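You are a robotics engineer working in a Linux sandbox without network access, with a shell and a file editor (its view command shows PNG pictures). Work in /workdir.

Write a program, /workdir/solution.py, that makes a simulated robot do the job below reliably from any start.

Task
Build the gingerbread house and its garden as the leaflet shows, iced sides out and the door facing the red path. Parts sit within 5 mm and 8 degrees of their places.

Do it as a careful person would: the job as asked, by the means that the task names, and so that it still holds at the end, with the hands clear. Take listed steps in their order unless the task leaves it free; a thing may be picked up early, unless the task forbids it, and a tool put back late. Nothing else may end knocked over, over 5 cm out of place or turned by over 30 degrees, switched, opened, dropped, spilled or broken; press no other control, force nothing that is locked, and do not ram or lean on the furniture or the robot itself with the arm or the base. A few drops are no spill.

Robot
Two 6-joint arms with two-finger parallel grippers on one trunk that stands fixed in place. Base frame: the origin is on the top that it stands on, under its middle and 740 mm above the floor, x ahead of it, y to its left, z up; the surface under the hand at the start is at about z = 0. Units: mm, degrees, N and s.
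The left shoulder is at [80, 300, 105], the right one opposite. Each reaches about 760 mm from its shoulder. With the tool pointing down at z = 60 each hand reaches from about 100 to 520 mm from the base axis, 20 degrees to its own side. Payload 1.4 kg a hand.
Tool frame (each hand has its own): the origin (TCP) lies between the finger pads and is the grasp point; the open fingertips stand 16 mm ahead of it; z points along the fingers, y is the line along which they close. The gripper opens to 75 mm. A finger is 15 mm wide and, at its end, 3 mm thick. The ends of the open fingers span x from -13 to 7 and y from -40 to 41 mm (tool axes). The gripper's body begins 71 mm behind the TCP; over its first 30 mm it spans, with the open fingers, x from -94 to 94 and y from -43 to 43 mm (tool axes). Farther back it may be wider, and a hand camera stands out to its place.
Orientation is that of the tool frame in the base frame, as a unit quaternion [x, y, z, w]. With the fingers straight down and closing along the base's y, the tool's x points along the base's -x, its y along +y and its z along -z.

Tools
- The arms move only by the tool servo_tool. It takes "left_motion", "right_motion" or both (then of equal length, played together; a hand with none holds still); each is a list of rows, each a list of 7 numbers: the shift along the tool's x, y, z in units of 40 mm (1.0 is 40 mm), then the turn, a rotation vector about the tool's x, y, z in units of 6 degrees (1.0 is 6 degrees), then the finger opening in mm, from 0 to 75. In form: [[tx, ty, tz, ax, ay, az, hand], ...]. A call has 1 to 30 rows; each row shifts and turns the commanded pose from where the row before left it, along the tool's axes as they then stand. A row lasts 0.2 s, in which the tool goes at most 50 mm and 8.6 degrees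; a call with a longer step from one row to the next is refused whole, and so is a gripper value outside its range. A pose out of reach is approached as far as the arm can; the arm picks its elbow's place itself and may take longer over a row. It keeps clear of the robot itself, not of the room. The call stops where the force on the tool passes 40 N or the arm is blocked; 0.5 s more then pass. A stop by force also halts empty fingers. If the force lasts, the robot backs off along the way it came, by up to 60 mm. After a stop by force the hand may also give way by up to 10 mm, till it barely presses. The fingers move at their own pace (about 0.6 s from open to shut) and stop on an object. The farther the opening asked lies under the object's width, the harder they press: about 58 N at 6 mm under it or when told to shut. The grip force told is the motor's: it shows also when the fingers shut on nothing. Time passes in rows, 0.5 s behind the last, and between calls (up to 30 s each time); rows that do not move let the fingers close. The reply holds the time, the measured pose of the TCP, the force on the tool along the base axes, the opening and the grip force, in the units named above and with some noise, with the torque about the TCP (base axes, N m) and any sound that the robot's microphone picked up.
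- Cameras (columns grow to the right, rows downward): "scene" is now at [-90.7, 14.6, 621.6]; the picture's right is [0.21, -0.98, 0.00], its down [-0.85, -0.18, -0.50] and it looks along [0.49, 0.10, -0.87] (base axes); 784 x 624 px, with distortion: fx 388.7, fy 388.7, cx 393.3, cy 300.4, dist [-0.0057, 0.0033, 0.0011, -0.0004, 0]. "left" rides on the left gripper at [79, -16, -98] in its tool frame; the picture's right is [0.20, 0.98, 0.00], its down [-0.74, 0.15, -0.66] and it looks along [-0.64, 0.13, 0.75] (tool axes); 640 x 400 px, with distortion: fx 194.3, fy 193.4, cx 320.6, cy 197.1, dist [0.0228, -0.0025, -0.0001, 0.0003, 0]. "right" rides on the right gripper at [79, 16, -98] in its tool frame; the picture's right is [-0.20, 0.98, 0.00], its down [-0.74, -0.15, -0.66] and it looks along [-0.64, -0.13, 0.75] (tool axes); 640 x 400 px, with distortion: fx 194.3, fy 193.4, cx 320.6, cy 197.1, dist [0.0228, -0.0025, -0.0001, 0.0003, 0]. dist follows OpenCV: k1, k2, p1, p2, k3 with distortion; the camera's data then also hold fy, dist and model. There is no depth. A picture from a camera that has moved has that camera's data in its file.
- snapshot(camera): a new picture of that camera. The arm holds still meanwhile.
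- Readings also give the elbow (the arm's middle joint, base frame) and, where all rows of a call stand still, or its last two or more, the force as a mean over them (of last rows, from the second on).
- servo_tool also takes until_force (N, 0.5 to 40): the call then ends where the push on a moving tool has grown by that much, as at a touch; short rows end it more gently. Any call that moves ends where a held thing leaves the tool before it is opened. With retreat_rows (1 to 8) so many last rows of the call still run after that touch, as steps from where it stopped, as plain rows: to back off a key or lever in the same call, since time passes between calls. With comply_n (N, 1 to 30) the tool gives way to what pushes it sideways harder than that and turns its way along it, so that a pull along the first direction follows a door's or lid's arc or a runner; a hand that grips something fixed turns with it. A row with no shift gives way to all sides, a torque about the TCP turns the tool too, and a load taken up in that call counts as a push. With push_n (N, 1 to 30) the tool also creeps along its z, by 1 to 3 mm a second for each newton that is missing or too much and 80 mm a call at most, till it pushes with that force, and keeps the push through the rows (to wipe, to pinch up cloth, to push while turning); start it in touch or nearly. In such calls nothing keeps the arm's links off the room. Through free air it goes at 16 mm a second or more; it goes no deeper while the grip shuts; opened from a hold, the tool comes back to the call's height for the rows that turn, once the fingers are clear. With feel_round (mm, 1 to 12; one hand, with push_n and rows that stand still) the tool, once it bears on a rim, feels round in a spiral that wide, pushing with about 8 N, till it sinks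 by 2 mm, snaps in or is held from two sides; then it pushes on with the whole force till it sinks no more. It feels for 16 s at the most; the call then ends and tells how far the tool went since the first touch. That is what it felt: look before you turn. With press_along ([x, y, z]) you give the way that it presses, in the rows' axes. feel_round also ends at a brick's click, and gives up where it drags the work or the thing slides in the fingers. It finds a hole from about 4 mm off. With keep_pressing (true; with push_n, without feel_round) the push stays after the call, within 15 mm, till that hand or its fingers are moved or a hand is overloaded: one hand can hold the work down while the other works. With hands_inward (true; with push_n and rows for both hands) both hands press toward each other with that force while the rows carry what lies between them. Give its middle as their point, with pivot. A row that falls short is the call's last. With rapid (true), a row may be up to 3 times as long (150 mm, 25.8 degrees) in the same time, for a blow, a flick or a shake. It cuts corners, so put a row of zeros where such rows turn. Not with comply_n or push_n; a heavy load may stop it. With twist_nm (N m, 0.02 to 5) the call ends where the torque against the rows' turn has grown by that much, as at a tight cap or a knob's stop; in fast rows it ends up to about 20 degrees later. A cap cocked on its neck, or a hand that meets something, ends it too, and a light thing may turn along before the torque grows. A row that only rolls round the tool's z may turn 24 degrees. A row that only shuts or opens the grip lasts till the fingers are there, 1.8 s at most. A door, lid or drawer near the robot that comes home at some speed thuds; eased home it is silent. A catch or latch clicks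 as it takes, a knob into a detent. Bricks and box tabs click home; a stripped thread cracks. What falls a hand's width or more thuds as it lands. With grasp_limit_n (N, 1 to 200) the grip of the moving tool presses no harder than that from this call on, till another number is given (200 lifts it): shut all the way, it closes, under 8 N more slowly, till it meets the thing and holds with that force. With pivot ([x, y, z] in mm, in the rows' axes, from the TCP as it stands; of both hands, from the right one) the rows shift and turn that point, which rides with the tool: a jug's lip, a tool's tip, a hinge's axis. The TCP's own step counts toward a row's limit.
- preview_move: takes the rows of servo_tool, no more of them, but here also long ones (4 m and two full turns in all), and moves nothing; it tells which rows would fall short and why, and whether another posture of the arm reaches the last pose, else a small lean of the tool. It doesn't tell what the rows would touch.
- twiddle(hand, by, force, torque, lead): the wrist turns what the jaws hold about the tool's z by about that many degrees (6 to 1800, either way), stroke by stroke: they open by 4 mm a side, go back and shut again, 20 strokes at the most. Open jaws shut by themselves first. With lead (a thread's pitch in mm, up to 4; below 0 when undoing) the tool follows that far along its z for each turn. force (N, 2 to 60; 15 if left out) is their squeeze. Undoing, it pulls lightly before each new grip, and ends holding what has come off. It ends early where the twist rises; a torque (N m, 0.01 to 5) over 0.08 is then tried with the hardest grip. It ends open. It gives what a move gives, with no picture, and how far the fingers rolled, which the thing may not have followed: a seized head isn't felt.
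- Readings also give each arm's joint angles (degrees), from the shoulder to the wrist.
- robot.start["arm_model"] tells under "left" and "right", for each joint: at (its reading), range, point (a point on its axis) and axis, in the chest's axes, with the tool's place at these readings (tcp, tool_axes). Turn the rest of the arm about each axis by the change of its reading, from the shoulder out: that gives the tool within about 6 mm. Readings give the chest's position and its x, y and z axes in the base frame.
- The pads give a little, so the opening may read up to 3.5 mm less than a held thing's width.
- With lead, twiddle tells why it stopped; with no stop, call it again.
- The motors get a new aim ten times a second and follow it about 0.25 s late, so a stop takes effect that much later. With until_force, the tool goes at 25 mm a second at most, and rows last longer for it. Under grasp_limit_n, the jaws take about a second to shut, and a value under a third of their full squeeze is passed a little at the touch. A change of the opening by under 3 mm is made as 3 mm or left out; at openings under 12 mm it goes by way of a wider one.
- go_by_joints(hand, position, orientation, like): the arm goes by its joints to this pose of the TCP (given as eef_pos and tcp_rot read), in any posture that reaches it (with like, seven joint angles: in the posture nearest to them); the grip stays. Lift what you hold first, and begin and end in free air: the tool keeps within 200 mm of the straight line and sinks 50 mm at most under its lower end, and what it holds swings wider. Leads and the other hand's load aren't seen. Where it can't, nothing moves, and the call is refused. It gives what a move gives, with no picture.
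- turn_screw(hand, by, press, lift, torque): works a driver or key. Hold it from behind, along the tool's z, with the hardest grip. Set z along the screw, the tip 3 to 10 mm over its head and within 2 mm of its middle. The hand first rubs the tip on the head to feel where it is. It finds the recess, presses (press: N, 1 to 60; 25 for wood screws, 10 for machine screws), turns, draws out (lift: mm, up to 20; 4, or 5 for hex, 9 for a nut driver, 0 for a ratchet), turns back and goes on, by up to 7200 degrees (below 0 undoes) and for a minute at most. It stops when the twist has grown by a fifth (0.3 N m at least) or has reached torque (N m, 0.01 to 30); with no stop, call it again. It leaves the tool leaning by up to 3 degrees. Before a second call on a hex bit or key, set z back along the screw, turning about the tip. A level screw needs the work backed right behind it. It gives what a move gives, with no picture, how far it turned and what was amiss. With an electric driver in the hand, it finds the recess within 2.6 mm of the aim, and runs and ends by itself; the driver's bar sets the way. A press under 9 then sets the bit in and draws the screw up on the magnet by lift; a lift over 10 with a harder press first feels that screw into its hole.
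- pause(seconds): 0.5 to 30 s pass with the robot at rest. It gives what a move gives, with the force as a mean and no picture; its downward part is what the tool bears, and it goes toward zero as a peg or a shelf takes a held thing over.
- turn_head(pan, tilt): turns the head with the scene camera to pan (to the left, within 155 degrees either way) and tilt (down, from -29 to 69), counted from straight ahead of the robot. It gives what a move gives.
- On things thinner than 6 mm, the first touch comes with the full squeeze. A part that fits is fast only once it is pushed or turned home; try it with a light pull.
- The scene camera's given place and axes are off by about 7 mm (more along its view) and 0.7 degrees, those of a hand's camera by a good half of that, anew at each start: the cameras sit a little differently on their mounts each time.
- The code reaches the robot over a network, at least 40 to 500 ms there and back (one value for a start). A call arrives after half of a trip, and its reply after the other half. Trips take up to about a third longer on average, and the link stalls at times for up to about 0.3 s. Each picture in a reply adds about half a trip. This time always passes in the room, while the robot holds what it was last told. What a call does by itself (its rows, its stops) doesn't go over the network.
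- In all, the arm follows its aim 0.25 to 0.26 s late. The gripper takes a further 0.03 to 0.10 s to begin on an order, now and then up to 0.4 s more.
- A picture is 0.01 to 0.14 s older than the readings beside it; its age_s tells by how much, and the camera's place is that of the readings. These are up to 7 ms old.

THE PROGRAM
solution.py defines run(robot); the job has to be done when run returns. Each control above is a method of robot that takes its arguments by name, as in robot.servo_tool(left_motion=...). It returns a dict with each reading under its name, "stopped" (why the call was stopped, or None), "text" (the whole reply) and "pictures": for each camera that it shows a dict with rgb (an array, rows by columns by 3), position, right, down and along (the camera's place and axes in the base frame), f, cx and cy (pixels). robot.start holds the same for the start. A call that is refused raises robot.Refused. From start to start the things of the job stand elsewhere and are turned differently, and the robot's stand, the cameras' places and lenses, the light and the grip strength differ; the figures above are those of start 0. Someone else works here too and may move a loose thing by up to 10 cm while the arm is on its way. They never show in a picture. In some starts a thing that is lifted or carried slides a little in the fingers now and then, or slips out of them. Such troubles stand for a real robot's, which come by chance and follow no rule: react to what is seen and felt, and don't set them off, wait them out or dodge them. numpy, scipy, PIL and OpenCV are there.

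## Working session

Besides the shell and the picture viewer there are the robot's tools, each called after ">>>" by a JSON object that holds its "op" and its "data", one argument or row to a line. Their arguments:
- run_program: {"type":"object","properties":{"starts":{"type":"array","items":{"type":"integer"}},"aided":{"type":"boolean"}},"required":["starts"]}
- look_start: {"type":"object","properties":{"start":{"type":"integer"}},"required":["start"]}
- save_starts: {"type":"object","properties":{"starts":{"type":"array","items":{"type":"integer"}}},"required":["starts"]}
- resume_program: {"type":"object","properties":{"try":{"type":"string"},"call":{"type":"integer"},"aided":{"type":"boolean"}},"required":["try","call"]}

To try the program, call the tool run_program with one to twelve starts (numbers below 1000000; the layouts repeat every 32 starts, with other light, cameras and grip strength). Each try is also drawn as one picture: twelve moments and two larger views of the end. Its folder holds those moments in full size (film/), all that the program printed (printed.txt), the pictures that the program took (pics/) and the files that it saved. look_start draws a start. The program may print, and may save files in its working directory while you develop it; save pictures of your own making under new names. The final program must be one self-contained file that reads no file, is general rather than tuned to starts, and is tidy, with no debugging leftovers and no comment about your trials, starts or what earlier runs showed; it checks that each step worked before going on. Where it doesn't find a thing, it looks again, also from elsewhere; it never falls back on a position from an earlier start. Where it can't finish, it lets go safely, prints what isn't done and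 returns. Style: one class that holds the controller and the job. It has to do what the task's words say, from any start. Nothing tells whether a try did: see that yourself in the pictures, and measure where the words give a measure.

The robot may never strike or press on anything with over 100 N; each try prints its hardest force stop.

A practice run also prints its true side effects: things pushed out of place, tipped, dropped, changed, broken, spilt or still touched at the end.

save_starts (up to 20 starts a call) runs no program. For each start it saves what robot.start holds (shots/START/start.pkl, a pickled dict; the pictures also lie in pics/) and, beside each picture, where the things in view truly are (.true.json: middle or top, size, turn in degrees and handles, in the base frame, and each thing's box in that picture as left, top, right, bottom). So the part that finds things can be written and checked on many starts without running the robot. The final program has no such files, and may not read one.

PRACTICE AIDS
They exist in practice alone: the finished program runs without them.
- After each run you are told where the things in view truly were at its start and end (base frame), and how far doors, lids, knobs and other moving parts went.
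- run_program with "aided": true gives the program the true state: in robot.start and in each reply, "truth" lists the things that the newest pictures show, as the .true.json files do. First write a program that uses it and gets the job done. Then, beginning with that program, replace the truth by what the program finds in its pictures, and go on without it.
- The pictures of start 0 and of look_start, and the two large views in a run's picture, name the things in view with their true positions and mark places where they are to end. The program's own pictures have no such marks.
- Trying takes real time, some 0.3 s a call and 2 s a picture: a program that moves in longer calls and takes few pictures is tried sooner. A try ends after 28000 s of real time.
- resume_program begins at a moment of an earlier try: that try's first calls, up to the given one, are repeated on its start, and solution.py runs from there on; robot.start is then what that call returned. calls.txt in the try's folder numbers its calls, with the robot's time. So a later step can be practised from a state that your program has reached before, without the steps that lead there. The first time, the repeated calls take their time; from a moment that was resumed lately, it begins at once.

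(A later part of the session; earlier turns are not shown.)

```bash
cd /workdir; cat src/4_*.py src/5_*.py
```

```text
# ---------------------------------------------------------------- the parts: how they are held, lie and fit

FLIPS = spin("z", [0, 180])
SPINS = spin("z", np.arange(0, 360, 15))
END_OVER_END = spin("x", 180)
GRIP_FORCE = 15.0
HOLE_DEPTH = 11.0
CAMERA_SIGHT = np.array([-0.6, 0, 0.8])  # from a hand's camera to its fingertips
# Offsets in a part's x and y that are tried in turn till it goes in.
NUDGES = [(0, 0), (0, 0), (0, 0), (2, 0), (-2, 0), (0, 1.6), (0, -1.6), (4, 0), (-4, 0)]
SPIRAL = arc(0, 0, 1, 0, 1050, 36) * np.r_[np.linspace(0.8, 4, 32), 3, 2, 1, 0][:, None]
NUDGES_ACROSS = [(0, y) for y in (0, 0, -1.2, 1.2, 0, -0.6, 0.6, -2.4, 2.4, -1.8, 1.8)]


def grasps(spot, turns, depth, width, pinch, cost=0.0, unfit=0.0):
    """Tool poses in the part's frame. The pads meet the part at the spot, that far along the tool's z, and bring
    the pinch points (given from the spot) into the middle between them. A grasp costs more for seating the part if
    it is unfit for that."""
    return [Record(pose=shift(*spot) @ turn @ flip @ POINT_DOWN @ shift(1, 0, -depth), width=width, cost=cost, unfit=unfit,
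                   pinch=np.add(spot, pinch)) for turn in turns for flip in FLIPS]


def rim_grasps(x, z, width, angle=0):
    """Grasps on two edges of a plate that lies flat, with the fingertips just clear of the ground. The jaws close at
    that angle to its x axis."""
    turns = spin("y", angle) @ spin("x", [90, -90]) @ spin("z", 90)
    return [grasp for tilt, depth in ((0, 13.8), (14, 15.4), (-14, 15.4), (26, 17.2), (-26, 17.2))
            for grasp in grasps((x, 0, z), turns @ spin("y", tilt), depth, width, [(0, 0, 0)], abs(tilt) / 4)]


def tilts(low, high, step=10):
    return spin("y", np.arange(low, high + 1, step))


def kind(form, holds, turns, rests, tint, patch, mark=(0, 0, 0), feet=((0, 0, 0),), rims=(), **more):
    """Turns leave the part looking the same. Rests are its poses on a flat top, below the mark, which is the middle
    of a patch (mm2) of that tint. Its seat bears it at the feet, and may be a tight fit, with more leeway along some
    of the part's axes. The wobble is by how many degrees the part may turn any way in the jaws."""
    def fits(grasp):
        balls = carried(grasp.pose, hand_balls(1, grasp.width + 3))
        return (surface_distance(SHAPES[form], balls[:, :3]) > balls[:, 3]).all()
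    fields = dict(grasps=list(filter(fits, holds)), rims=list(filter(fits, rims)), turns=turns, rests=rests, tint=tint,
                  patch=patch, mark=np.array(mark, float), feet=np.array(feet, float), wobble=0.0, tight=False, leeway=1.0,
                  nudges=NUDGES)
    return Record(**{**fields, **more})


def plate_kind(form, heights, tint, patch, rims, edgewise=()):
    """Is taken by its faces at these heights, or by its edges at some (height, width); when fallen, by the rims."""
    faces, edges = [(10, 0, 0), (-10, 0, 0), (0, 0, 10)], [(0, 0, -6), (0, 0, 6)]
    holds = [grasp for rank, z in enumerate(heights) for grasp in
             grasps((0, 0, z), tilts(-60, 60, 5), 10.5 if form == "upper tree" else 8, 6, faces, rank / 2)]
    holds += [grasp for z, width in edgewise
              for grasp in grasps((0, 0, z), spin("z", 90) @ tilts(-60, 60, 5), 9, width, edges, 3)]
    middle = 0.55 * SHAPES[form].low[2] + 0.45 * SHAPES[form].high[2]
    rests = shift(0, 0, 3) @ spin("x", [90, -90]) @ shift(0, 0, -middle)
    return kind(form, holds, FLIPS[:1] if "wall" in form or "gable" in form else FLIPS, rests, tint, patch, (0, 0, middle),
                rims=[grasp for rim in rims for grasp in rim_grasps(*rim)])


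def lollipop_kind(colour):
    """The stick would break in the jaws, so it is held by the ball, which should not hide the stick."""
    holds = [grasp for slant in (0, 20, -20, 40, -40, 55, -55) for depth, cost in ((7.5, 0), (11, 2.5)) for grasp in
             grasps((0, 0, 0), spin("x", slant) @ tilts(0, 130), depth, 2 * BALL, [(0, 0, 0)], cost + abs(slant) / 20)]
    for grasp in holds:
        grasp.unfit = 25 * (-grasp.pose[2, :3] @ CAMERA_SIGHT > 0.87)
    return kind(colour + " lollipop", holds, SPINS, [shift(0, 0, BALL) @ spin("y", 80.2)], colour, 480,
                feet=[(0, 0, HOLE_DEPTH - LOLLIPOP_TIP)], wobble=4.0, tight=True, nudges=[(0, 0)] * 5)


def gumdrop_kind(colour):
    axis = [(0, 0, -5), (0, 0, 5)]
    holds = [grasp for z, depth, cost in ((3, 9, 0), (3, 11, 0.3), (5, 11.5, 0.8), (5, 13, 2))
             for grasp in grasps((0, 0, z), tilts(0, 130), depth, 18, axis, cost)]
    holds += grasps((0, 0, 0), [UPRIGHT], 11, 2 * GUMDROP_HALF, [(0, 0, 0)], 3)
    rests = [shift(0, 0, GUMDROP_HALF), shift(0, 0, 9) @ spin("y", 90)]
    return kind(colour + " gumdrop", holds, SPINS, rests, colour, 380, wobble=1.0)


def roof_kind():
    """The grip narrows the whole panel, so its slots meet the pegs only if the jaws close across it."""
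    holds = [grasp for tilt, depth in ((0, 9), (15, 10), (-15, 10), (30, 11), (-30, 11)) for turn in range(-90, 90, 15)
             for grasp in grasps((0, 0, 11), [spin("z", 90 + turn) @ spin("y", tilt)], depth, 22, [(0, 0, -6), (0, 0, 6)],
                                 abs(tilt) / 30, {0: 0, 15: 2, 30: 25}.get(abs(turn), np.inf))]
    return kind("roof", holds, FLIPS, [shift(0, 0, 6)], "pink", 560, (0, 0, 10), [(0, 59.5, 0), (0, -59.5, 0)],
                wobble=1.5, tight=True, leeway=np.array([3.0, 1, 1]), nudges=NUDGES_ACROSS)


def stick_kind():
    holds = grasps((0, 0, 0), tilts(45, 135, 5), 12.5, 12, [(0, 0, -8), (0, 0, 8)])
    turns = np.concatenate([SPINS, END_OVER_END @ SPINS])
    return kind("candy stick", holds, turns, [shift(0, 0, 6) @ spin("y", 90)], "red or pink", 100, feet=[(0, 0, 50), (0, 0, -50)])


GABLE_RIMS = [(0, -10, 70), (40, 88.5, 16.6, 45), (-40, 88.5, 16.6, -45)]
KINDS = {
    "wall": plate_kind("wall", (44,), "ginger", 6000, [(44, 29.5, 59, 90), (-44, 29.5, 59, 90), (0, -10, 60)]),
    "back gable": plate_kind("back gable", (90, 76, 62), "ginger", 9000, GABLE_RIMS),
    "front gable": plate_kind("front gable", (90, 76, 62), "ginger", 8000, GABLE_RIMS),
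    "lower tree": plate_kind("lower tree", (32, 44), "green", 2000, [(0, 2.5, 56), (0, -10, 24)]),
    "upper tree": plate_kind("upper tree", (69,), "green", 2000, [(0, 3, 56), (0, 43.5, 33)]),
    "fence": plate_kind("fence", (19,), "ginger", 1400, [(0, 6, 48), (0, -10, 34)], [(17, 48)]),
    "man": plate_kind("man", (30, 42), "ginger", 1400, [(0, 2.5, 32), (0, -10, 20), (0, 28, 40)], [(44.5, 18.4), (28, 40)]),
    "roof": roof_kind(),
    "candy stick": stick_kind(),
    **{colour + " lollipop": lollipop_kind(colour) for colour in LOLLIPOP_HOLES},
    **{colour + " gumdrop": gumdrop_kind(colour) for colour in GUMDROP_HOLES},
}
LOOSE = ["roof", "roof", "red lollipop", "orange lollipop", "yellow gumdrop"]


def station(parent, pose, depth=0.0, way=UP, aside=(0, 0, 0), **more):
    """A place for a part. It comes out along the way, is free after that depth, and then also moves aside. The place
    needs other seats to be filled; with an anchor, it shifts with that point of their parts."""
    fields = dict(parent=parent, pose=pose, depth=depth, way=np.asarray(way, float), aside=np.asarray(aside, float),
                  needs=[], anchor=None, toll=0.0, part=None)
    return Record(**{**fields, **more})


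def leaflet_seats(board):
    """The parts' places on the board, in the leaflet's order."""
    seats = {}

    def add(name, form, pose, depth=TAB, **more):
        seats[name] = station(board, pose, depth, name=name, form=form, tries=0, retouches=2, **more)

    for hand, side in SIDES.items():
        add(hand + " wall", "wall", shift(WALL_X, side * WALL_Y, 0) @ spin("z", 90 + 90 * side))
    for name, x, side in zip(("back gable", "front gable"), GABLE_X, (1, -1)):
        add(name, name, shift(x, 0, 0) @ spin("z", 90 * side), aside=(0.6 * side, 0, 0))
    for colour, (x, y) in LOLLIPOP_HOLES.items():
        add(colour + " lollipop", colour + " lollipop", shift(x, y, LOLLIPOP_TIP - HOLE_DEPTH), HOLE_DEPTH)
    for colour, (x, y) in GUMDROP_HOLES.items():
        add(colour + " gumdrop", colour + " gumdrop", shift(x, y, GUMDROP_HALF - HOLE_DEPTH), HOLE_DEPTH)
    house = [seats[name] for name in ("left wall", "right wall", "back gable", "front gable")]
    for hand, side in SIDES.items():
        slope = shift(WALL_X, 0, RIDGE) @ spin("x", -45 * side)
        add(hand + " roof panel", "roof", slope @ shift(0, side * PEG_FROM_RIDGE, 6) @ spin("z", 90), PEG,
            way=slope[:3, 2], needs=house)
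    add("candy stick", "candy stick", shift(WALL_X, 0, RIDGE + 8.5) @ spin("y", 90), 0,
        needs=[seats[hand + " roof panel"] for hand in SIDES], anchor=0 * UP)
    for hand, side in SIDES.items():
        add(hand + " lower tree half", "lower tree", shift(TREE_X, side * TREE_Y, 0) @ spin("z", 90))
    for hand, side in SIDES.items():
        add(hand + " upper tree half", "upper tree", shift(TREE_X, side * TREE_Y, 0), 58,
            needs=[seats[hand + " lower tree half"]], anchor=45 * UP)
    for hand, side in SIDES.items():  # The fences go in leaning a little, so that the hand clears the roof.
        add(hand + " fence", "fence", shift(FRONT_X - 0.4, side * FENCE_Y, 0) @ spin("y", -3.5) @ spin("z", 90))
    add("gingerbread man", "man", shift(FRONT_X, 0, 0) @ spin("z", 90))
    return list(seats.values())


# Whose empty seats a part may stand in while it is taken anew; by default those of its own form.
LODGINGS = {"wall": ("wall", "back gable", "front gable"), "back gable": ("front gable",)}


# ---------------------------------------------------------------- the controller and the job

# An arm's errors, per joint: offset, sag per N m, change over the range, play; then the twist of its foot.
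JOINT_PLAY = np.array([0.16, 0.07, 0.07, 0.12, 0.2, 0.15])
ARM_SPREAD = np.diag(np.r_[np.r_[[1, 1, 1.2, 2.8, 1.8, 3.3], [0.01, 0.08, 0.15, 0.6, 1.5, 2], [0.3] * 6, JOINT_PLAY] ** 2,
                           np.diag(spread(1.5, 0.2))])
USUAL_ERRORS = np.r_[np.zeros(6), [0, 0.05, 0.08, 0.25, 0.5, 0], np.zeros(18)]
JOINT_MIDDLE = np.array([0.0, 25, 75, 60, 0, 0])
FIT_FLOOR = spread(0.12, 0.15)
ON_TABLE = spread((1, 1, 0.02), (0.01, 0.01, 0.4))
IN_SLOT = spread((0.8, 0.7, 0.3), (1.5, 0.4, 0.9))
IN_JAWS = spread((1, 0.1, 1), (0.2, 1.6, 0.2))
LOOSE_IN_SEAT = spread((1, 1, 3), (5, 5, 2))
ASTRAY = spread(3, 5)
SEEN_WELL = 0.52
SIZE_DOUBT = {"board": 0.0005, "jaws": 0.0, "lollipop": 0.025, "gumdrop": 0.025, "stick": 0.015}
PAD_GIVE = 0.8
ROW_UNITS = np.r_[[40.0] * 3, [6 * DEGREE] * 3]
DITHER = np.array([0.95, 1.8, -2.2, 1.7, 1.5, 1.3])
ROOMY, SNUG = 16.0, 8.0  # by how much the jaws open wider than the part
HOVER, POISE = 20.0, 5.0  # heights over a seat's mouth at which a part arrives and is lined up
LEAST_ROOM, LEAST_GAP = 1.8, -1.5
SHOULDER, SHOULDER_LAG = np.eye(6)[1], 0.6
PARK = np.array([55.0, -2, 80, 75, 0, 0])


class Trouble(Exception):
    """A step did not work out as it should."""


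class Hemmed(Trouble):
    """An arm has no clear way to its goal."""


class Turned(Trouble):
    """A part has turned so far in the jaws that the arm needs a new plan."""


class Builder:
    def __init__(self, robot):
        self.robot = robot
        self.random = np.random.default_rng(0)
        self.covariance = np.zeros((0, 0))
        self.frames, self.things, self.parts, self.arms = [], [], [], {}
        for hand, side in SIDES.items():
            joints = read_joints(hand, robot.start)
            arm = self.add_frame(hand, None, ARM_SPREAD, side=side, errors=USUAL_ERRORS.copy(), joints=joints,
                                 command=joints, opening=75.0, width=75.0, squeeze=0.0, held=None, grasp=None, parked=False, trust=0.0,
                                 way_back=None, hover=None, witness=False)
            arm.camera = self.add_frame(hand, arm, spread((3, 3.5, 4.5), 0.45), CAMERA_MOUNTS[hand], white=None)
            arm.jaws = self.add_frame("jaws", arm, spread(0.25, 0.4), slack=None)
            self.arms[hand] = arm
        self.head = self.add_frame("head", None, spread(1e-3, 1e-3))
        self.scene = self.add_frame("scene", self.head, spread((5, 5, 9), 0.7), white=None)
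        self.board = self.add_thing("board", slack=9 * ON_TABLE)
        self.trays = {name: self.add_thing("tray", slack=9 * ON_TABLE) for name in STOCK}
        self.tops = [self.board, *self.trays.values()]
        self.seats = leaflet_seats(self.board)
        self.surroundings, self.gaze, self.slots = [], None, []
        for name, tray in self.trays.items():
            for form, pose in STOCK[name]:
                part = self.add_part(form)
                part.station, part.slack = station(tray, pose, TAB, form=form, part=part), 4 * IN_SLOT
                self.slots.append(part.station)
                self.reset(part, tray, pose, 2 * IN_SLOT)
        for form in LOOSE:
            self.add_part(form)

    # ------------------------------------------------------------ what is where

    def add_frame(self, name, parent, covariance, pose=np.eye(4), errors=None, **more):
        """Adds an arm, a camera or a thing to the filter; its error is a twist in its own frame."""
        start = len(self.covariance)
        frame = Record(name=name, parent=parent, pose=pose, errors=errors, at=slice(start, start + len(covariance)), **more)
        self.covariance = np.pad(self.covariance, (0, len(covariance)))
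        self.frames.append(frame)
        self.loosen(frame, covariance)
        return frame

    def add_thing(self, form, slack):
        """Slack is how far the thing may have slid when it is not quite where it was."""
        thing = self.add_frame(form, None, slack, shape=SHAPES[form], slack=slack, found=False)
        self.things.append(thing)
        return thing

    def add_part(self, form):
        part = self.add_thing(form, slack=ASTRAY)
        vars(part).update(kind=KINDS[form], station=None, looks=0, setbacks=0, berth=0.0, ghost=False, spare=ROOMY)
        self.parts.append(part)
        return part

    def loosen(self, frame, covariance):
        self.covariance[frame.at, frame.at] += covariance

    def reset(self, frame, parent, pose, covariance):
        """Forgets a thing's pose and takes this one, relative to the parent."""
        frame.parent, frame.pose = parent, pose
        self.covariance[frame.at] = self.covariance[:, frame.at] = 0
        self.loosen(frame, covariance)

    def remap(self, frame, mapping):
        self.covariance[frame.at] = mapping @ self.covariance
        self.covariance[:, frame.at] = self.covariance @ mapping.T

    def attach(self, frame, parent, turn=np.eye(4)):
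        """Lets a thing move with another parent from now on; a turn of its symmetry may rename its axes."""
        world = self.where(frame) @ turn
        self.remap(frame, adjoint(inverse(world)) @ (self.twists(frame) - self.twists(parent)))
        frame.parent, frame.pose, frame.slack = parent, inverse(self.where(parent)) @ world, turned(frame.slack, turn)

    def error_basis(self, arm, joints):
        terms = (np.ones(6), gravity_torques(arm.side, joints), (joints - JOINT_MIDDLE) / 50, np.ones(6))
        return np.hstack([np.diag(term) for term in terms])

    def joint_error(self, arm, joints):
        return self.error_basis(arm, joints) @ arm.errors[:24]

    def arm_pose(self, arm, joints):
        return from_twist(arm.errors[24:]) @ tool_pose(arm.side, joints + self.joint_error(arm, joints))

    def aim(self, arm, pose):
        """The joint readings at which the tool truly has this pose."""
        joints = solve_joints(arm.side, inverse(from_twist(arm.errors[24:])) @ pose)
        return joints - self.joint_error(arm, joints - self.joint_error(arm, joints))

    def where(self, frame):
        if frame is None:
            return np.eye(4)
        if frame.errors is None:
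            return self.where(frame.parent) @ frame.pose
        return self.arm_pose(frame, frame.joints)

    def twists(self, frame):
        """How each of the filter's errors moves the frame, as twists in the base frame."""
        if frame is None:
            return np.zeros((6, len(self.covariance)))
        matrix = self.twists(frame.parent)
        if frame.errors is None:
            matrix[:, frame.at] = adjoint(self.where(frame))
        else:
            by_joint = joint_twists(frame.side, frame.joints) @ self.error_basis(frame, frame.joints)
            matrix[:, frame.at] = np.hstack([by_joint, np.eye(6)])
        return matrix

    def relative_errors(self, frame, reference):
        """How each of the filter's errors moves the frame against the reference, in the frame's axes."""
        return adjoint(inverse(self.where(frame))) @ (self.twists(frame) - self.twists(reference))

    def doubt(self, frame, reference):
        mapping = self.relative_errors(frame, reference)
        return mapping @ self.covariance @ mapping.T + 1e-12 * np.eye(6)

    def correct(self, frame, reference, twist, information):
        """Takes in that the frame is best estimated as off by this twist, with that much new information."""
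        shared = self.covariance @ self.relative_errors(frame, reference).T
        prior = self.doubt(frame, reference)
        change = shared @ np.linalg.solve(prior, twist)
        self.covariance -= shared @ np.linalg.solve(np.eye(6) + information @ prior, information) @ shared.T
        self.covariance = (self.covariance + self.covariance.T) / 2
        for other in self.frames:
            if other.errors is None:
                other.pose = other.pose @ from_twist(change[other.at])
            else:
                other.errors = other.errors + change[other.at]

    def constrain(self, frame, reference, slopes, errors, deviation):
        """Takes in that these errors, which change with the frame's twist by the slopes, are about zero."""
        information = slopes.T @ slopes / deviation ** 2
        total = np.linalg.inv(self.doubt(frame, reference)) + information
        self.correct(frame, reference, np.linalg.solve(total, -slopes.T @ errors / deviation ** 2), information)

    def track_arm(self, arm, joints):
        """Takes new joint readings; the play of the joints is known less the farther they have moved."""
        kept = np.exp(-np.abs(joints - arm.joints).max() / 12)
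        play = slice(arm.at.start + 18, arm.at.start + 24)
        self.covariance[play] *= kept
        self.covariance[:, play] *= kept
        self.covariance[play, play] += np.diag((1 - kept ** 2) * JOINT_PLAY ** 2)
        arm.errors[18:24] *= kept
        arm.joints = joints

    def known(self):
        return [thing for thing in self.things if thing.found]

    def is_held(self, thing):
        return any(arm.held is thing for arm in self.arms.values())

    def middle(self, thing):
        return apply(self.where(thing), (thing.shape.low + thing.shape.high) / 2)[0]

    def ground(self, points):
        """The height of the table, board or tray under each point."""
        heights = np.zeros(points.shape[:-1])
        for top in self.tops:
            pose = self.where(top)
            over = (np.abs(apply(inverse(pose), points)[..., :2]) < top.shape.high[:2]).all(-1)
            heights[over] = pose[2, 3]
        return heights

    # ------------------------------------------------------------ seeing

    def take_view(self, camera):
        picture = self.robot.snapshot(camera=camera.name)["pictures"][camera.name]
        view = make_view(picture, camera)
        if camera is self.scene:
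            self.head.pose = picture_pose(picture)
        else:
            arm = camera.parent
            self.track_arm(arm, solve_joints(arm.side, picture_pose(picture) @ inverse(CAMERA_MOUNTS[arm.name])))
            arm.jaws.shape = jaw_shape(arm.width)
            self.observe(view, arm.jaws)
        return view

    def arm_balls(self, arm):
        hand = carried(self.where(arm), hand_balls(arm.side, arm.width))
        return np.vstack([hand, link_balls(arm.side, arm.joints)])

    def obstruction(self, view, thing):
        """A test for which points (base frame) are hidden by the robot or by things other than this one."""
        eye = self.where(view.camera)[:3, 3]
        balls = np.vstack([POLE_BALLS] + [self.arm_balls(arm) for arm in self.arms.values() if arm.jaws is not thing])
        balls = balls[length(balls[:, :3] - eye) > balls[:, 3] + 45]
        others = [(other.shape, inverse(self.where(other))) for other in self.known() if other is not thing]

        def hidden(points):
            blocked = behind_balls(eye, points, balls)
            for form, local in others:
                blocked |= blocks_sight(form, (local @ np.r_[eye, 1])[:3], apply(local, points), -0.3)
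            return blocked | (points[:, 2] < -2)
        return hidden

    def edges_in_sight(self, view, thing):
        """A function from the thing's pose in the camera's frame to those of its edge samples that show. A held
        thing is narrower along the jaws' way."""
        camera, hidden, form = self.where(view.camera), self.obstruction(view, thing), thing.shape
        for arm in self.arms.values():
            if arm.held is thing:
                squeeze = np.diag([1, min(1, (arm.width + PAD_GIVE) / arm.grasp.width), 1, 1])
                form = shape((form.solids, form.edges), frame=inverse(thing.pose) @ squeeze @ thing.pose)

        def visible(pose):
            edges = facing_edges(view, pose, form.edges, 400)
            edges = edges[~blocks_sight(form, inverse(pose)[:3, 3], edges["point"], 0.6)]
            if thing.name == "candy stick":  # Its stripes blur when it is seen end on.
                edges = edges[np.abs(unit(inverse(pose)[:3, 3] - edges["point"])[:, 2]) < 0.94]
            return edges[~hidden(apply(camera @ pose, edges["point"]))]
        return visible

    def fit(self, view, thing, slack=0.0):
        """Fits the thing's edges to the picture, within what is known of its pose; changes nothing."""
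        root = np.linalg.cholesky(self.doubt(thing, view.camera) + slack)
        pose = inverse(self.where(view.camera)) @ self.where(thing)
        strains = [SIZE_DOUBT.get(thing.name.split()[-1], 0.005) * np.eye(3)]
        if self.is_held(thing):
            strains.append(0.015 * np.outer(thing.pose[1, :3], thing.pose[1, :3]))
        if "lollipop" in thing.name:  # One picture does not show how far the stick points toward the camera.
            tipping = np.outer(UP, unit(inverse(pose)[:3, 3] * [1, 1, 0]))
            strains.append(0.3 * (tipping - tipping.T))
        if thing.name == "roof" and pose[2, 3] < 150:
            view = halved(view)
        result = fit_edges(view, pose, root, self.edges_in_sight(view, thing), np.array(strains),
                           thing.name == "candy stick", self.random)
        if result:
            result.slack = slack
        return result

    def accept(self, view, thing, result):
        self.loosen(thing, result.slack)
        information = result.information @ np.linalg.inv(np.eye(6) + FIT_FLOOR @ result.information)
        self.correct(thing, view.camera, result.twist, information)
        if thing is self.board and view.camera.white is None:
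            snow = np.c_[self.random.uniform(-100, 100, (400, 2)), np.zeros(400)]
            snow = apply(inverse(self.where(view.camera)) @ self.where(thing), snow)
            colours = sample(view.image, project(view, snow[in_picture(view, snow)])[None])[0]
            view.camera.white = np.median(colours[colours[:, 2] >= np.percentile(colours[:, 2], 70)], 0)

    def find_ends(self, view, stick):
        """Slides the candy stick along itself in the filter to where its ends fit; its sides do not tell that."""
        pose, best, slide = stick.pose, 0.0, 0.0
        for offset in range(-80, 81, 8):
            stick.pose = pose @ shift(0, 0, offset)
            result = self.fit(view, stick, spread((0.5, 0.5, 3), 0.5))
            if result and result.quality > SEEN_WELL and result.evidence + 5 * (offset == 0) > best:
                best, slide = result.evidence + 5 * (offset == 0), offset + result.twist[2]
        stick.pose = pose @ shift(0, 0, slide * (abs(slide) > 2))
        self.loosen(stick, spread((0, 0, min(abs(slide), 3)), 0))

    def observe(self, view, thing):
        """Updates the thing from the picture. True if it was seen, False if it is missing, None if out of sight."""
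        if thing.name == "candy stick":
            self.find_ends(view, thing)
        result = self.fit(view, thing)
        if result is None:
            return None
        slid = thing.slack is not None and self.fit(view, thing, thing.slack)
        if slid and slid.evidence > result.evidence + 3 + 0.04 * len(result.edges):
            result = slid
        if result.quality > SEEN_WELL:
            self.accept(view, thing, result)
        return bool(result.quality > SEEN_WELL)

    def look(self, camera, *things):
        """Takes a picture and updates the things from it in turn; tells what was seen of the last."""
        view = self.take_view(camera)
        return [self.observe(view, thing) for thing in things if thing and thing.found][-1]
```

```bash
cd /workdir; cat src/6_*.py src/7_*.py
```

```text
    # ------------------------------------------------------------ finding things

    def scan(self, view, thing, guesses, covariance, least):
        """Tries the thing at each guessed pose, and takes the best fit if it has that much evidence."""
        before, best = (thing.parent, thing.pose, self.covariance.copy()), None
        for guess in guesses:
            self.reset(thing, None, guess, covariance)
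            result = self.fit(view, thing)
            if result and result.quality > SEEN_WELL and result.evidence > (best.evidence if best else least):
                best, best.guess = result, guess
        thing.parent, thing.pose, self.covariance = before
        if best:
            self.reset(thing, None, best.guess, covariance)
            self.accept(view, thing, best)
            thing.found = True
        return best is not None

    def locate(self, view, top, guesses, covariance):
        """Looks for the board or a tray with the parts that stand on it, unless it shows where it was."""
        bare, load = top.shape, [part for part in self.parts if part.parent is top]
        top.shape = group([(bare, np.eye(4))] + [(part.shape, part.pose) for part in load])
        for part in load:
            part.found = False
        still = top.found and self.fit(view, top, top.slack)
        if not top.found or still and still.quality < 0.45 and len(still.edges) > 100:
            self.scan(view, top, guesses, covariance, 45 if top is self.board else 30)
        top.shape = bare
        for part in load:
            part.found = top.found

    def patches(self, view, part):
        """Places on the table, board or trays where the picture shows a patch of the part's tint and size."""
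        camera, kind_ = self.where(view.camera), part.kind
        middles, areas = blobs(view, kind_.tint)
        middles, areas = middles[areas > 8], areas[areas > 8]
        if not len(areas):
            return []
        eye, rays = camera[:3, 3], sight_lines(view, middles) @ camera[:3, :3].T
        height = apply(kind_.rests[0], kind_.mark)[0, 2]
        depths = (height + BOARD_TOP - eye[2]) / np.minimum(rays[:, 2], -1e-3)
        ground = self.ground(eye + depths[:, None] * rays)
        depths = (height + ground - eye[2]) / np.minimum(rays[:, 2], -1e-3)
        spots = eye + depths[:, None] * rays
        misfit = np.abs(np.log(areas * (depths / view.focal[0]) ** 2 / length(rays) / kind_.patch))
        free = self.clearance(specks(spots)[:, None], self.obstacles(part)) > 1
        good = (misfit < 1.1) & free & (spots[:, 0] > -30) & (spots[:, 0] < 740) & (np.abs(spots[:, 1]) < 900)
        good &= ~self.obstruction(view, part)(spots - height * UP + 3 * UP)
        return [np.r_[spots[k, :2], ground[k]] for k in np.argsort(misfit) if good[k]][:6]

    def spot(self, view, part, nearby=False):
        """Looks for a part that lies loose anywhere in the picture, or only near where it is thought to be."""
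        spots = [p for p in self.patches(view, part) if not nearby or length(p - self.middle(part)) < 60]
        guesses = [shift(*p) @ turn @ rest for p in spots for rest in part.kind.rests for turn in SPINS[::2]]
        if nearby or part.ghost:  # It may still stand in its slot, leaning.
            guesses += list(self.where(part) @ spin("x", [0, 0, 0, 18, -18]))
        seen = self.scan(view, part, guesses, spread(5, 9), least=3)
        if seen:
            part.station, part.slack, part.looks, part.ghost = None, ASTRAY, 0, False
        return seen

    def viewpoints(self, arm, target, distances, count, elevation=40):
        """Joint readings, clear of everything, at which the hand's camera has the target ahead of the fingers."""
        def draw(low, high):
            return self.random.uniform(low, high, count)
        pan = np.degrees(np.arctan2(target[1] - 300 * arm.side, target[0] - 60))
        turns = spin("z", pan + draw(-25, 25)) @ spin("y", draw(-50, 0)) @ spin("x", draw(-30, 30)) @ spin("z", draw(-100, 100))
        cameras = turns @ POINT_DOWN @ arm.camera.pose
        sights = unit(np.c_[draw(-0.4, 0.4), draw(-0.65, -0.2), np.ones(count)]) * draw(*distances)[:, None]
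        cameras[:, :3, 3] = target - np.einsum("nij,nj->ni", cameras[:, :3, :3], sights)
        cameras = cameras[unit(cameras[:, :3, 3] - target)[:, 2] > np.sin(elevation * DEGREE)]
        joints = solve_joints(arm.side, cameras @ inverse(arm.camera.pose)) - self.joint_error(arm, arm.joints)
        joints = joints[joint_room(joints) > 8][:250]
        joints = joints[tool_pose(arm.side, joints)[:, 2, 3] > 75]
        return joints[self.arm_clearance(arm, joints) > 32] if len(joints) else joints

    def gain(self, arm, joints, thing):
        """How much a picture from these joint readings would tell about the thing."""
        now, arm.joints = arm.joints, joints
        view = Record(camera=arm.camera, **HAND_LENS)
        pose = inverse(self.where(arm.camera)) @ self.where(thing)
        edges, doubt = self.edges_in_sight(view, thing)(pose), self.doubt(thing, arm.camera)
        arm.joints = now
        _, normals, _, slopes = linearise(view, pose, edges)
        slopes = np.einsum("ni,nij->nj", normals, slopes) * min(1, 60 / (len(edges) + 1)) ** 0.5
        return np.linalg.slogdet(np.eye(6) + 3 * slopes.T @ slopes @ doubt)[1] + 2 * np.log(len(edges) + 1)

    def face(self, arm, thing, nearest=130.0, elevation=35):
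        """Moves the hand to where its camera learns most about the thing. False if it cannot get there."""
        self.make_room(arm)
        for widen in (1, 1.5, 2):
            choices = self.viewpoints(arm, self.middle(thing), np.array([1, 1.65]) * nearest * widen, 2000, elevation)[:24]
            if len(choices):
                merits = [self.gain(arm, q, thing) - np.abs(q - arm.joints).max() / 60 for q in choices]
                if self.reaches(arm, choices[np.argmax(merits)]):
                    return True
        return False

    def reaches(self, arm, viewpoint):
        try:
            self.travel(arm, viewpoint)
        except Hemmed:
            return False
        return True

    def other(self, arm):
        return self.arms["right" if arm.side > 0 else "left"]

    def nearer_arm(self, point):
        return self.arms["left" if point[1] > 0 else "right"]

    def rest_on_ground(self, part):
        """Takes in that a loose part touches the table, the board or a tray."""
        pose, points = self.where(part), part.shape.edges["point"]
        world = apply(pose, points)
        grounds = self.ground(world + [[(7, 7, 0)], [(7, -7, 0)], [(-7, 7, 0)], [(-7, -7, 0)]])
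        for heights, sign in ((world[:, 2] - grounds.min(0), -1), (world[:, 2] - grounds.max(0), 1)):
            lowest = np.argmin(heights)
            if -0.3 < sign * heights[lowest] < 8:
                slopes = np.r_[pose[2, :3], np.cross(points[lowest], pose[2, :3])]
                return self.constrain(part, None, slopes[None], heights[[lowest]], 0.5)

    def tell_ends(self, view, part, lead):
        """Turns a gumdrop end over end in the filter if the pictures speak for it; returns by how much they do."""
        fits = []
        for _ in range(2):
            fits.append(self.fit(view, part, ASTRAY / 9))
            self.attach(part, part.parent, END_OVER_END)
        lead += fits[0].evidence - fits[1].evidence if all(fits) else 0
        if lead < 0:
            self.attach(part, part.parent, END_OVER_END)
        return abs(lead)

    def inspect(self, part):
        """Learns a loose part's pose from close by, or finds that it is not there."""
        arm, misses = self.nearer_arm(self.middle(part)), 0
        lead = 0 if "gumdrop" in part.name else np.inf
        for _ in range(6):
            if not self.face(arm, part, max(110, length(part.shape.high - part.shape.low) * 0.8)):
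                break
            view = self.take_view(arm.camera)
            if part.looks and self.observe(view, part) or self.spot(view, part, nearby=True):
                part.looks += 1
                lead = lead if lead > 12 else self.tell_ends(view, part, lead)
            elif misses:
                part.found = False
                raise Trouble(f"the {part.name} is not where it was seen")
            else:
                misses = 1
            if part.looks >= 3 and lead > 5:
                break
        self.rest_on_ground(part)

    def search_views(self, near):
        """Pictures from the head, and then from both hands over the table, beginning near a point."""
        for arm in self.arms.values():
            self.park(arm)
        for y in sorted((-450, 0, 450), key=lambda y: abs(y - near[1])):
            yield self.overview(y)
        board = self.where(self.board)[1, 3] if self.board.found else 0
        targets = [np.array([x, board + y, 0]) for x in (150, 370, 590) for y in range(-560, 561, 224)]
        for target in sorted(targets, key=lambda p: length(p - near)) if self.surroundings else ():
            arm = self.nearer_arm(target)
            self.make_room(arm)
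            choices = self.viewpoints(arm, target, (230, 400), 3000)
            if len(choices):
                eyes = (tool_pose(arm.side, choices) @ arm.camera.pose)[:, :3, 3]
                if self.reaches(arm, choices[np.argmax(unit(eyes - target)[:, 2])]):
                    yield self.take_view(arm.camera)

    def search(self, parts):
        """Looks around till these parts are found."""
        for view in self.search_views(self.middle(parts[0])):
            if view.camera.white is not None and all([part.found or self.spot(view, part) for part in parts]):
                return
        raise Trouble("cannot find the " + ", ".join(part.name for part in parts if not part.found))

    def overview(self, y):
        """A picture from the head, turned to that side of the table."""
        if y != self.gaze:
            pan, tilt = np.degrees([np.arctan2(y, 420), np.arctan2(620, np.hypot(420, y))])
            self.read(self.robot.turn_head(pan=float(pan), tilt=float(tilt)))
            self.gaze = y
        return self.take_view(self.scene)

    def loose_parts(self):
        return [part for part in self.parts if part.parent is None]

    def find_board_and_trays(self):
        for view in self.search_views(np.zeros(3)):
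            guesses = [shift(335, y, BOARD_TOP) @ spin("z", yaw) for y in range(-360, 361, 60) for yaw in (-9, 9)]
            self.locate(view, self.board, guesses, spread((28, 25, 0.3), (0.1, 0.1, 6)))
            for name, side in (("tray", -1), ("rack", 1)) if self.board.found else ():
                guesses = [shift(x, self.where(self.board)[1, 3] + side * y, TRAY_TOP)
                           for x in (295, 330, 365) for y in range(250, 401, 30)]
                self.locate(view, self.trays[name], guesses, spread((15, 12, 0.3), (0.1, 0.1, 5)))
            if all(top.found for top in self.tops):
                return
        raise Trouble("cannot find the board and both trays")

    def review(self):
        """Checks from the head that nothing has been moved, and looks for what has."""
        view = self.overview(round(self.where(self.board)[1, 3] / 150) * 150)
        for top in self.tops:
            guesses = [shift(x, y, 0) @ self.where(top) @ spin("z", yaw)
                       for x in range(-90, 91, 45) for y in range(-90, 91, 45) for yaw in (-14, 0, 14)]
            self.locate(view, top, guesses, spread((18, 18, 0.3), (0.1, 0.1, 6)))
        for part in self.parts:
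            movable = part.parent is None or "gumdrop" in part.name and part.parent is not self.board
            if movable and part.found and self.has_gone(view, part):
                self.stray(part)
        for part in self.loose_parts():
            part.found or self.spot(view, part)

    def has_gone(self, view, part):
        """Whether a loose part's place is in plain sight, with neither its tint nor its outline there."""
        centre, camera = apply(self.where(part), part.kind.mark), self.where(view.camera)
        around = centre + 14 * np.array([(1, 0, 0), (-1, 0, 0), (0, 1, 0), (0, -1, 0), (0, 0, 0)]) + 3 * UP
        local = apply(inverse(camera), around)
        arms = np.vstack([self.arm_balls(arm) for arm in self.arms.values()]) + [0, 0, 0, 15]
        if (self.obstruction(view, part)(around) | behind_balls(camera[:3, 3], around, arms) | ~in_picture(view, local)).any():
            return False
        pixels = np.argwhere(tinted(view, part.kind.tint))[:, ::-1]
        if (length(pixels - project(view, local[-1])) < 17 * view.focal[0] / local[-1, 2]).sum() > 5:
            return False
        result = self.fit(view, part, ASTRAY / 9)
        return bool(result and result.quality < SEEN_WELL)

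    def survey(self):
        """Finds everything, and learns the errors of arms and cameras from close views of the board and trays."""
        for arm in self.arms.values():
            self.glide(arm, shift(-15, 0, 45) @ self.where(arm) @ spin("y", -15))
        self.find_board_and_trays()
        self.surroundings = [(SHAPES[form], self.where(self.trays["tray"]) @ pose) for form, pose in SURROUNDINGS.items()]
        for view in itertools.islice(self.search_views(np.zeros(3)), 3):
            for part in self.loose_parts():
                part.found or self.spot(view, part)
        for arm, name in zip(self.arms.values(), ("rack", "tray")):
            stock = [part for part in self.parts if part.parent is self.trays[name]]
            for thing in [self.board] * 4 + [stock[0], stock[3], stock[-1 if name == "rack" else 6]]:
                if self.face(arm, thing, 170):
                    self.look(arm.camera, *([thing] if thing is self.board else stock))

    # ------------------------------------------------------------ moving

    def read(self, reply):
        for hand, arm in self.arms.items():
            self.track_arm(arm, read_joints(hand, reply))
            arm.width, arm.squeeze = reply[hand + "_gripper_width"], reply[hand + "_grip_force"]

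    def has_hold(self, arm):
        return arm.width > 2.5 and arm.squeeze > 3.5

    def rows(self, arm, path):
        poses = tool_pose(arm.side, np.vstack([arm.command, path]))
        steps = [to_twist(step) / ROW_UNITS for step in inverse(poses[:-1]) @ poses[1:]]
        return {arm.name + "_motion": [[*map(float, step), float(arm.opening)] for step in steps]}

    def permitted(self, arm, path):
        """Whether the robot can follow the path without meeting itself."""
        picks = np.linspace(0, len(path) - 1, min(len(path), 30)).round().astype(int)
        return "would meet" not in self.robot.preview_move(**self.rows(arm, path[picks]))["text"]

    def play(self, arm, path, **options):
        """Commands the joint angles of the path, one row each."""
        arm.parked = False
        for start in range(0, len(path), 30):
            piece = path[start:start + 30]
            reply = self.robot.servo_tool(**self.rows(arm, piece), **options)
            self.read(reply)
            arm.command = piece[-1]
            short = "out of reach" in reply["text"]
            for halted in self.arms.values() if reply["stopped"] else [arm] * short:
                halted.command, halted.trust = halted.joints, 0.0
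            for holder in self.arms.values():
                if holder.held and not self.has_hold(holder):
                    self.lose(holder)
            if reply["stopped"]:
                raise Trouble(f"the {arm.name} arm {reply['stopped']}")
            if short:
                raise Hemmed(f"the {arm.name} arm fell short")

    def shaken(self, path, strengths):
        """The path with a dither that frees the joints from their friction."""
        dither = np.outer(strengths * (-1.0) ** np.arange(len(path)), DITHER)
        room = np.maximum(np.minimum(path - JOINT_LOW, JOINT_HIGH - path), 0)
        return path + np.clip(dither, -room, room)

    def settle(self, arm, path, strengths, free=True):
        """Plays the path, and lets the dither die away at its end so that the arm rests where it is told to be. In
        free air that also shows where the robot takes its command to be, which is otherwise only summed up."""
        rest = np.tile(path[-1], (8, 1))
        self.play(arm, self.shaken(np.vstack([path, rest]), np.r_[np.broadcast_to(strengths, len(path)), np.linspace(1, 0, 8)]))
        if free:
            arm.command = arm.command + (1 - arm.trust) * (arm.joints - arm.command)
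            arm.trust = 0.6

    def glide(self, arm, pose, step=7.0, free=True):
        """Takes the tool along a straight line to the pose."""
        start = self.arm_pose(arm, arm.command)
        twist = to_twist(inverse(start) @ pose)
        count = int(max(length(twist[:3]) / step, length(twist[3:]) / (1.8 * DEGREE))) + 1
        path = np.array([self.aim(arm, start @ from_twist(share * twist)) for share in np.arange(1, count + 1) / count])
        if joint_room(path, bend=6).min() < 0:
            raise Trouble(f"the {arm.name} arm cannot reach that far")
        self.settle(arm, path, 0.85, free)

    def obstacles(self, *ignored):
        things = self.known() + [part for part in self.parts if part.ghost and not part.found]
        things = [thing for thing in things if not any(thing is other for other in ignored)]
        return self.surroundings + [(thing.shape, self.where(thing)) for thing in things]

    def clearance(self, balls, obstacles, robot=TRUNK_BALLS, most=45.0, table=True):
        """The least gap, up to a limit, between each set of balls and the table, the obstacles and the robot."""
        centres, radii = balls[..., :3].reshape(-1, 3), balls[..., 3].ravel()
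        gaps = np.minimum(centres[:, 2] - radii, most) if table else np.full(len(radii), most)
        low, high = centres - (radii + most)[:, None], centres + (radii + most)[:, None]
        floor, roof = low.min(0), high.max(0)
        for form, pose in obstacles:
            hull = apply(pose, form.hull)
            if (hull.min(0) < roof).all() and (hull.max(0) > floor).all():
                near = np.flatnonzero(((low < hull.max(0)) & (high > hull.min(0))).all(1))
                gaps[near] = np.minimum(gaps[near], surface_distance(form, apply(inverse(pose), centres[near])) - radii[near])
        for *centre, radius in robot[((robot[:, :3] + robot[:, 3:] > floor) & (robot[:, :3] - robot[:, 3:] < roof)).all(1)]:
            near = np.flatnonzero((low[:, 2] < centre[2] + radius) & (np.abs(centres[:, 1] - centre[1]) < radius + 2 * most))
            gaps[near] = np.minimum(gaps[near], length(centres[near] - centre) - radius - radii[near])
        return gaps.reshape(balls.shape[:-1]).min(-1)

    def self_gap(self, arm, joints, both=True):
        """The room between the hand's bounds and the robot, with or without its other arm, at each posture."""
        other = self.other(arm)
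        robot = [link_balls(other.side, other.joints), carried(tool_pose(other.side, other.joints), HAND_BOUNDS)]
        robot = np.vstack([TRUNK_BALLS, *robot * both])
        balls = np.concatenate([carried(tool_pose(arm.side, joints), HAND_BOUNDS), link_balls(arm.side, joints)[:, 4:]], 1)
        return np.minimum(self.clearance(balls, [], robot, table=False), fold_gap(arm.side, joints, HAND_BOUNDS))

    def arm_clearance(self, arm, joints, berth=0.0):
        """The room around the arm and what it holds at each of these joint readings; the robot itself is given
        a wider berth if asked."""
        own = self.self_gap(arm, joints) + 14 - berth
        joints = joints + self.joint_error(arm, joints.mean(0))
        balls = hand_balls(arm.side, arm.width if arm.held else max(arm.width, arm.opening))
        if arm.held:
            balls = np.vstack([balls, specks(apply(arm.jaws.pose @ arm.held.pose, arm.held.shape.hull))])
        tools, folded = from_twist(arm.errors[24:]) @ tool_pose(arm.side, joints), fold_gap(arm.side, joints, balls)
        balls = np.concatenate([carried(tools, balls), link_balls(arm.side, joints)[:, 4:]], 1)
        other = self.other(arm)
        robot = [TRUNK_BALLS, link_balls(other.side, other.joints), carried(self.where(other), HAND_BOUNDS)]
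        return np.min([self.clearance(balls, self.obstacles(arm.held), np.vstack(robot)), 2 * folded, own], 0)

    def leg(self, arm, start, goal, ends, berth):
        """Closely spaced joint readings from start to goal, the room at each, and a cost that grows with tightness.
        Less room will do near the ends of the whole way, given as (tool position, room there)."""
        distance = length((goal - start) * JOINT_REACH)
        path = np.linspace(start, goal, int(distance / 14) + 2)
        gaps, tips = self.arm_clearance(arm, path, berth), tool_pose(arm.side, path)[:, :3, 3]
        needed = np.min([np.minimum(min(0.6 * gap, gap - 2) + 0.04 * length(tips - tip), 14) for tip, gap in ends], 0)
        tightness = np.mean((np.maximum(30 - gaps, 0) / 8) ** 2)
        return Record(path=path, gaps=gaps, cost=30 + distance * (1 + tightness) if (gaps > needed).all() else np.inf)

    def raised(self, arm, joints):
        """Postures with the tool higher up."""
        pose = tool_pose(arm.side, joints)
        lifted = solve_joints(arm.side, shift(0, 0, np.array([25, 55, 90, 140])) @ pose)
        backed = solve_joints(arm.side, pose @ shift(0, 0, np.array([-35, -80])))
        leaned = joints + [(0, -s, e, p, 0, 0) for s, e, p in ((5, 1, 0), (10, 4, 2), (17, 7, 0), (28, 14, 0))]
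        upright = [(joints[0] + pan, *fold, 0, joints[5]) for pan in (-20, 0, 20) for fold in ((-25, 85, 80), (5, 55, 80))]
        return np.vstack([lifted, backed, leaned, upright])

    def route(self, arm, goal, berth):
        """A clear way through joint space: the cheapest chain of legs over raised and random postures."""
        nodes = np.array([arm.command, goal])
        ends = list(zip(tool_pose(arm.side, nodes)[:, :3, 3], self.arm_clearance(arm, nodes, berth)))
        extra, legs = np.vstack([self.raised(arm, joints) for joints in nodes]), {}
        for _ in range(5):
            extra = extra[joint_room(extra) > 2]
            if len(extra):
                nodes = np.vstack([nodes, extra[self.arm_clearance(arm, extra, berth) > min(ends[0][1], ends[1][1], 14) - 1]])
            guesses = cdist(nodes * JOINT_REACH, nodes * JOINT_REACH) + 30
            heights = tool_pose(arm.side, nodes)[:, 2, 3]
            doubts = 0.05 + np.exp(-(heights + heights[:, None]) / 160)
            for trial in range(70):
                costs = guesses * (1 + trial * doubts)
                for pair, leg in legs.items():
                    costs[pair] = leg.cost
                before, chain = dijkstra(costs, indices=0, return_predecessors=True)[1], [1]
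                while chain[0] > 0:
                    chain.insert(0, before[chain[0]])
                if chain[0] < 0:
                    break
                untried = [pair for pair in zip(chain, chain[1:]) if pair not in legs]
                if not untried:
                    return [legs[pair] for pair in zip(chain, chain[1:])]
                for pair in untried:
                    legs[pair] = self.leg(arm, *nodes[list(pair)], ends, berth)
            extra = nodes[self.random.integers(len(nodes), size=30)]
            extra = extra + self.random.normal((0, -6, 2, 0, 0, 0), 10, (30, 6)) * self.random.uniform(0.2, 1.3, (30, 1))
        raise Hemmed(f"no clear way for the {arm.name} arm")

    def paced(self, arm, legs):
        """Rows of joint readings and the room there; slow where there is little room, and toward the end."""
        rows = []
        for leg in legs:
            poses = tool_pose(arm.side, leg.path)
            steps = inverse(poses[:-1]) @ poses[1:]
            sweeps = Rotation.from_matrix(steps[:, :3, :3]).magnitude() / DEGREE
            gaps = np.minimum(leg.gaps[1:], leg.gaps[:-1])
            times = np.max([length(steps[:, :3, 3]) / np.clip(gaps, 8, 42), sweeps / np.clip(gaps / 4, 2.5, 7.5),
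                            np.abs(np.diff(leg.path[:, :3], axis=0)).max(1) / 5], 0)
            if leg is legs[-1]:
                times *= 1 + 2 * np.exp(-np.cumsum(times[::-1])[::-1] / 0.8)
            clock = np.r_[0, np.cumsum(times + 1e-6)]
            ticks = np.linspace(0, clock[-1], int(clock[-1]) + 2)[1:]
            rows += list(np.transpose([np.interp(ticks, clock, column) for column in np.c_[leg.path, leg.gaps].T]))
        return np.array(rows)

    def back_off(self, arm):
        """Moves the arm a little away from the robot itself, if it is near it."""
        if self.self_gap(arm, arm.command[None])[0] < 18:
            goals = arm.command + np.clip(self.random.normal(0, 15, (300, 6)) / JOINT_REACH, -6, 6)
            goals = goals[(joint_room(goals) > 1) & (self.arm_clearance(arm, goals) > self.arm_clearance(arm, arm.command[None]))]
            for goal in goals[np.argsort(-self.self_gap(arm, goals))][:8] if len(goals) else ():
                path = np.linspace(arm.command, goal, 4)[1:]
                if self.permitted(arm, path):
                    return self.play(arm, path)

    def travel(self, arm, goal, settle=False, beyond=()):
        """Goes to the joint readings by a clear way, with dither where there is little room. The robot has to
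        permit that way, and the postures beyond it."""
        for berth in (0, 15, 30):
            rows = self.paced(arm, self.route(arm, goal, berth))
            if self.permitted(arm, np.vstack([rows[:, :6], *beyond])):
                break
            self.back_off(arm)
        else:
            raise Hemmed(f"the {arm.name} arm would meet the robot")
        strengths = np.r_[0.6 * (rows[:-1, 6] < 13), 0]
        arm.way_back = np.vstack([rows[-2::-1, :6], arm.command])
        if settle:
            self.settle(arm, rows[:, :6], strengths)
        else:
            self.play(arm, self.shaken(rows[:, :6], strengths))

    def park(self, arm):
        if not arm.parked:
            self.travel(arm, PARK * [arm.side, 1, 1, 1, 1, 1])
            arm.parked = True

    def make_room(self, arm):
        if not self.other(arm).held:
            self.park(self.other(arm))
```

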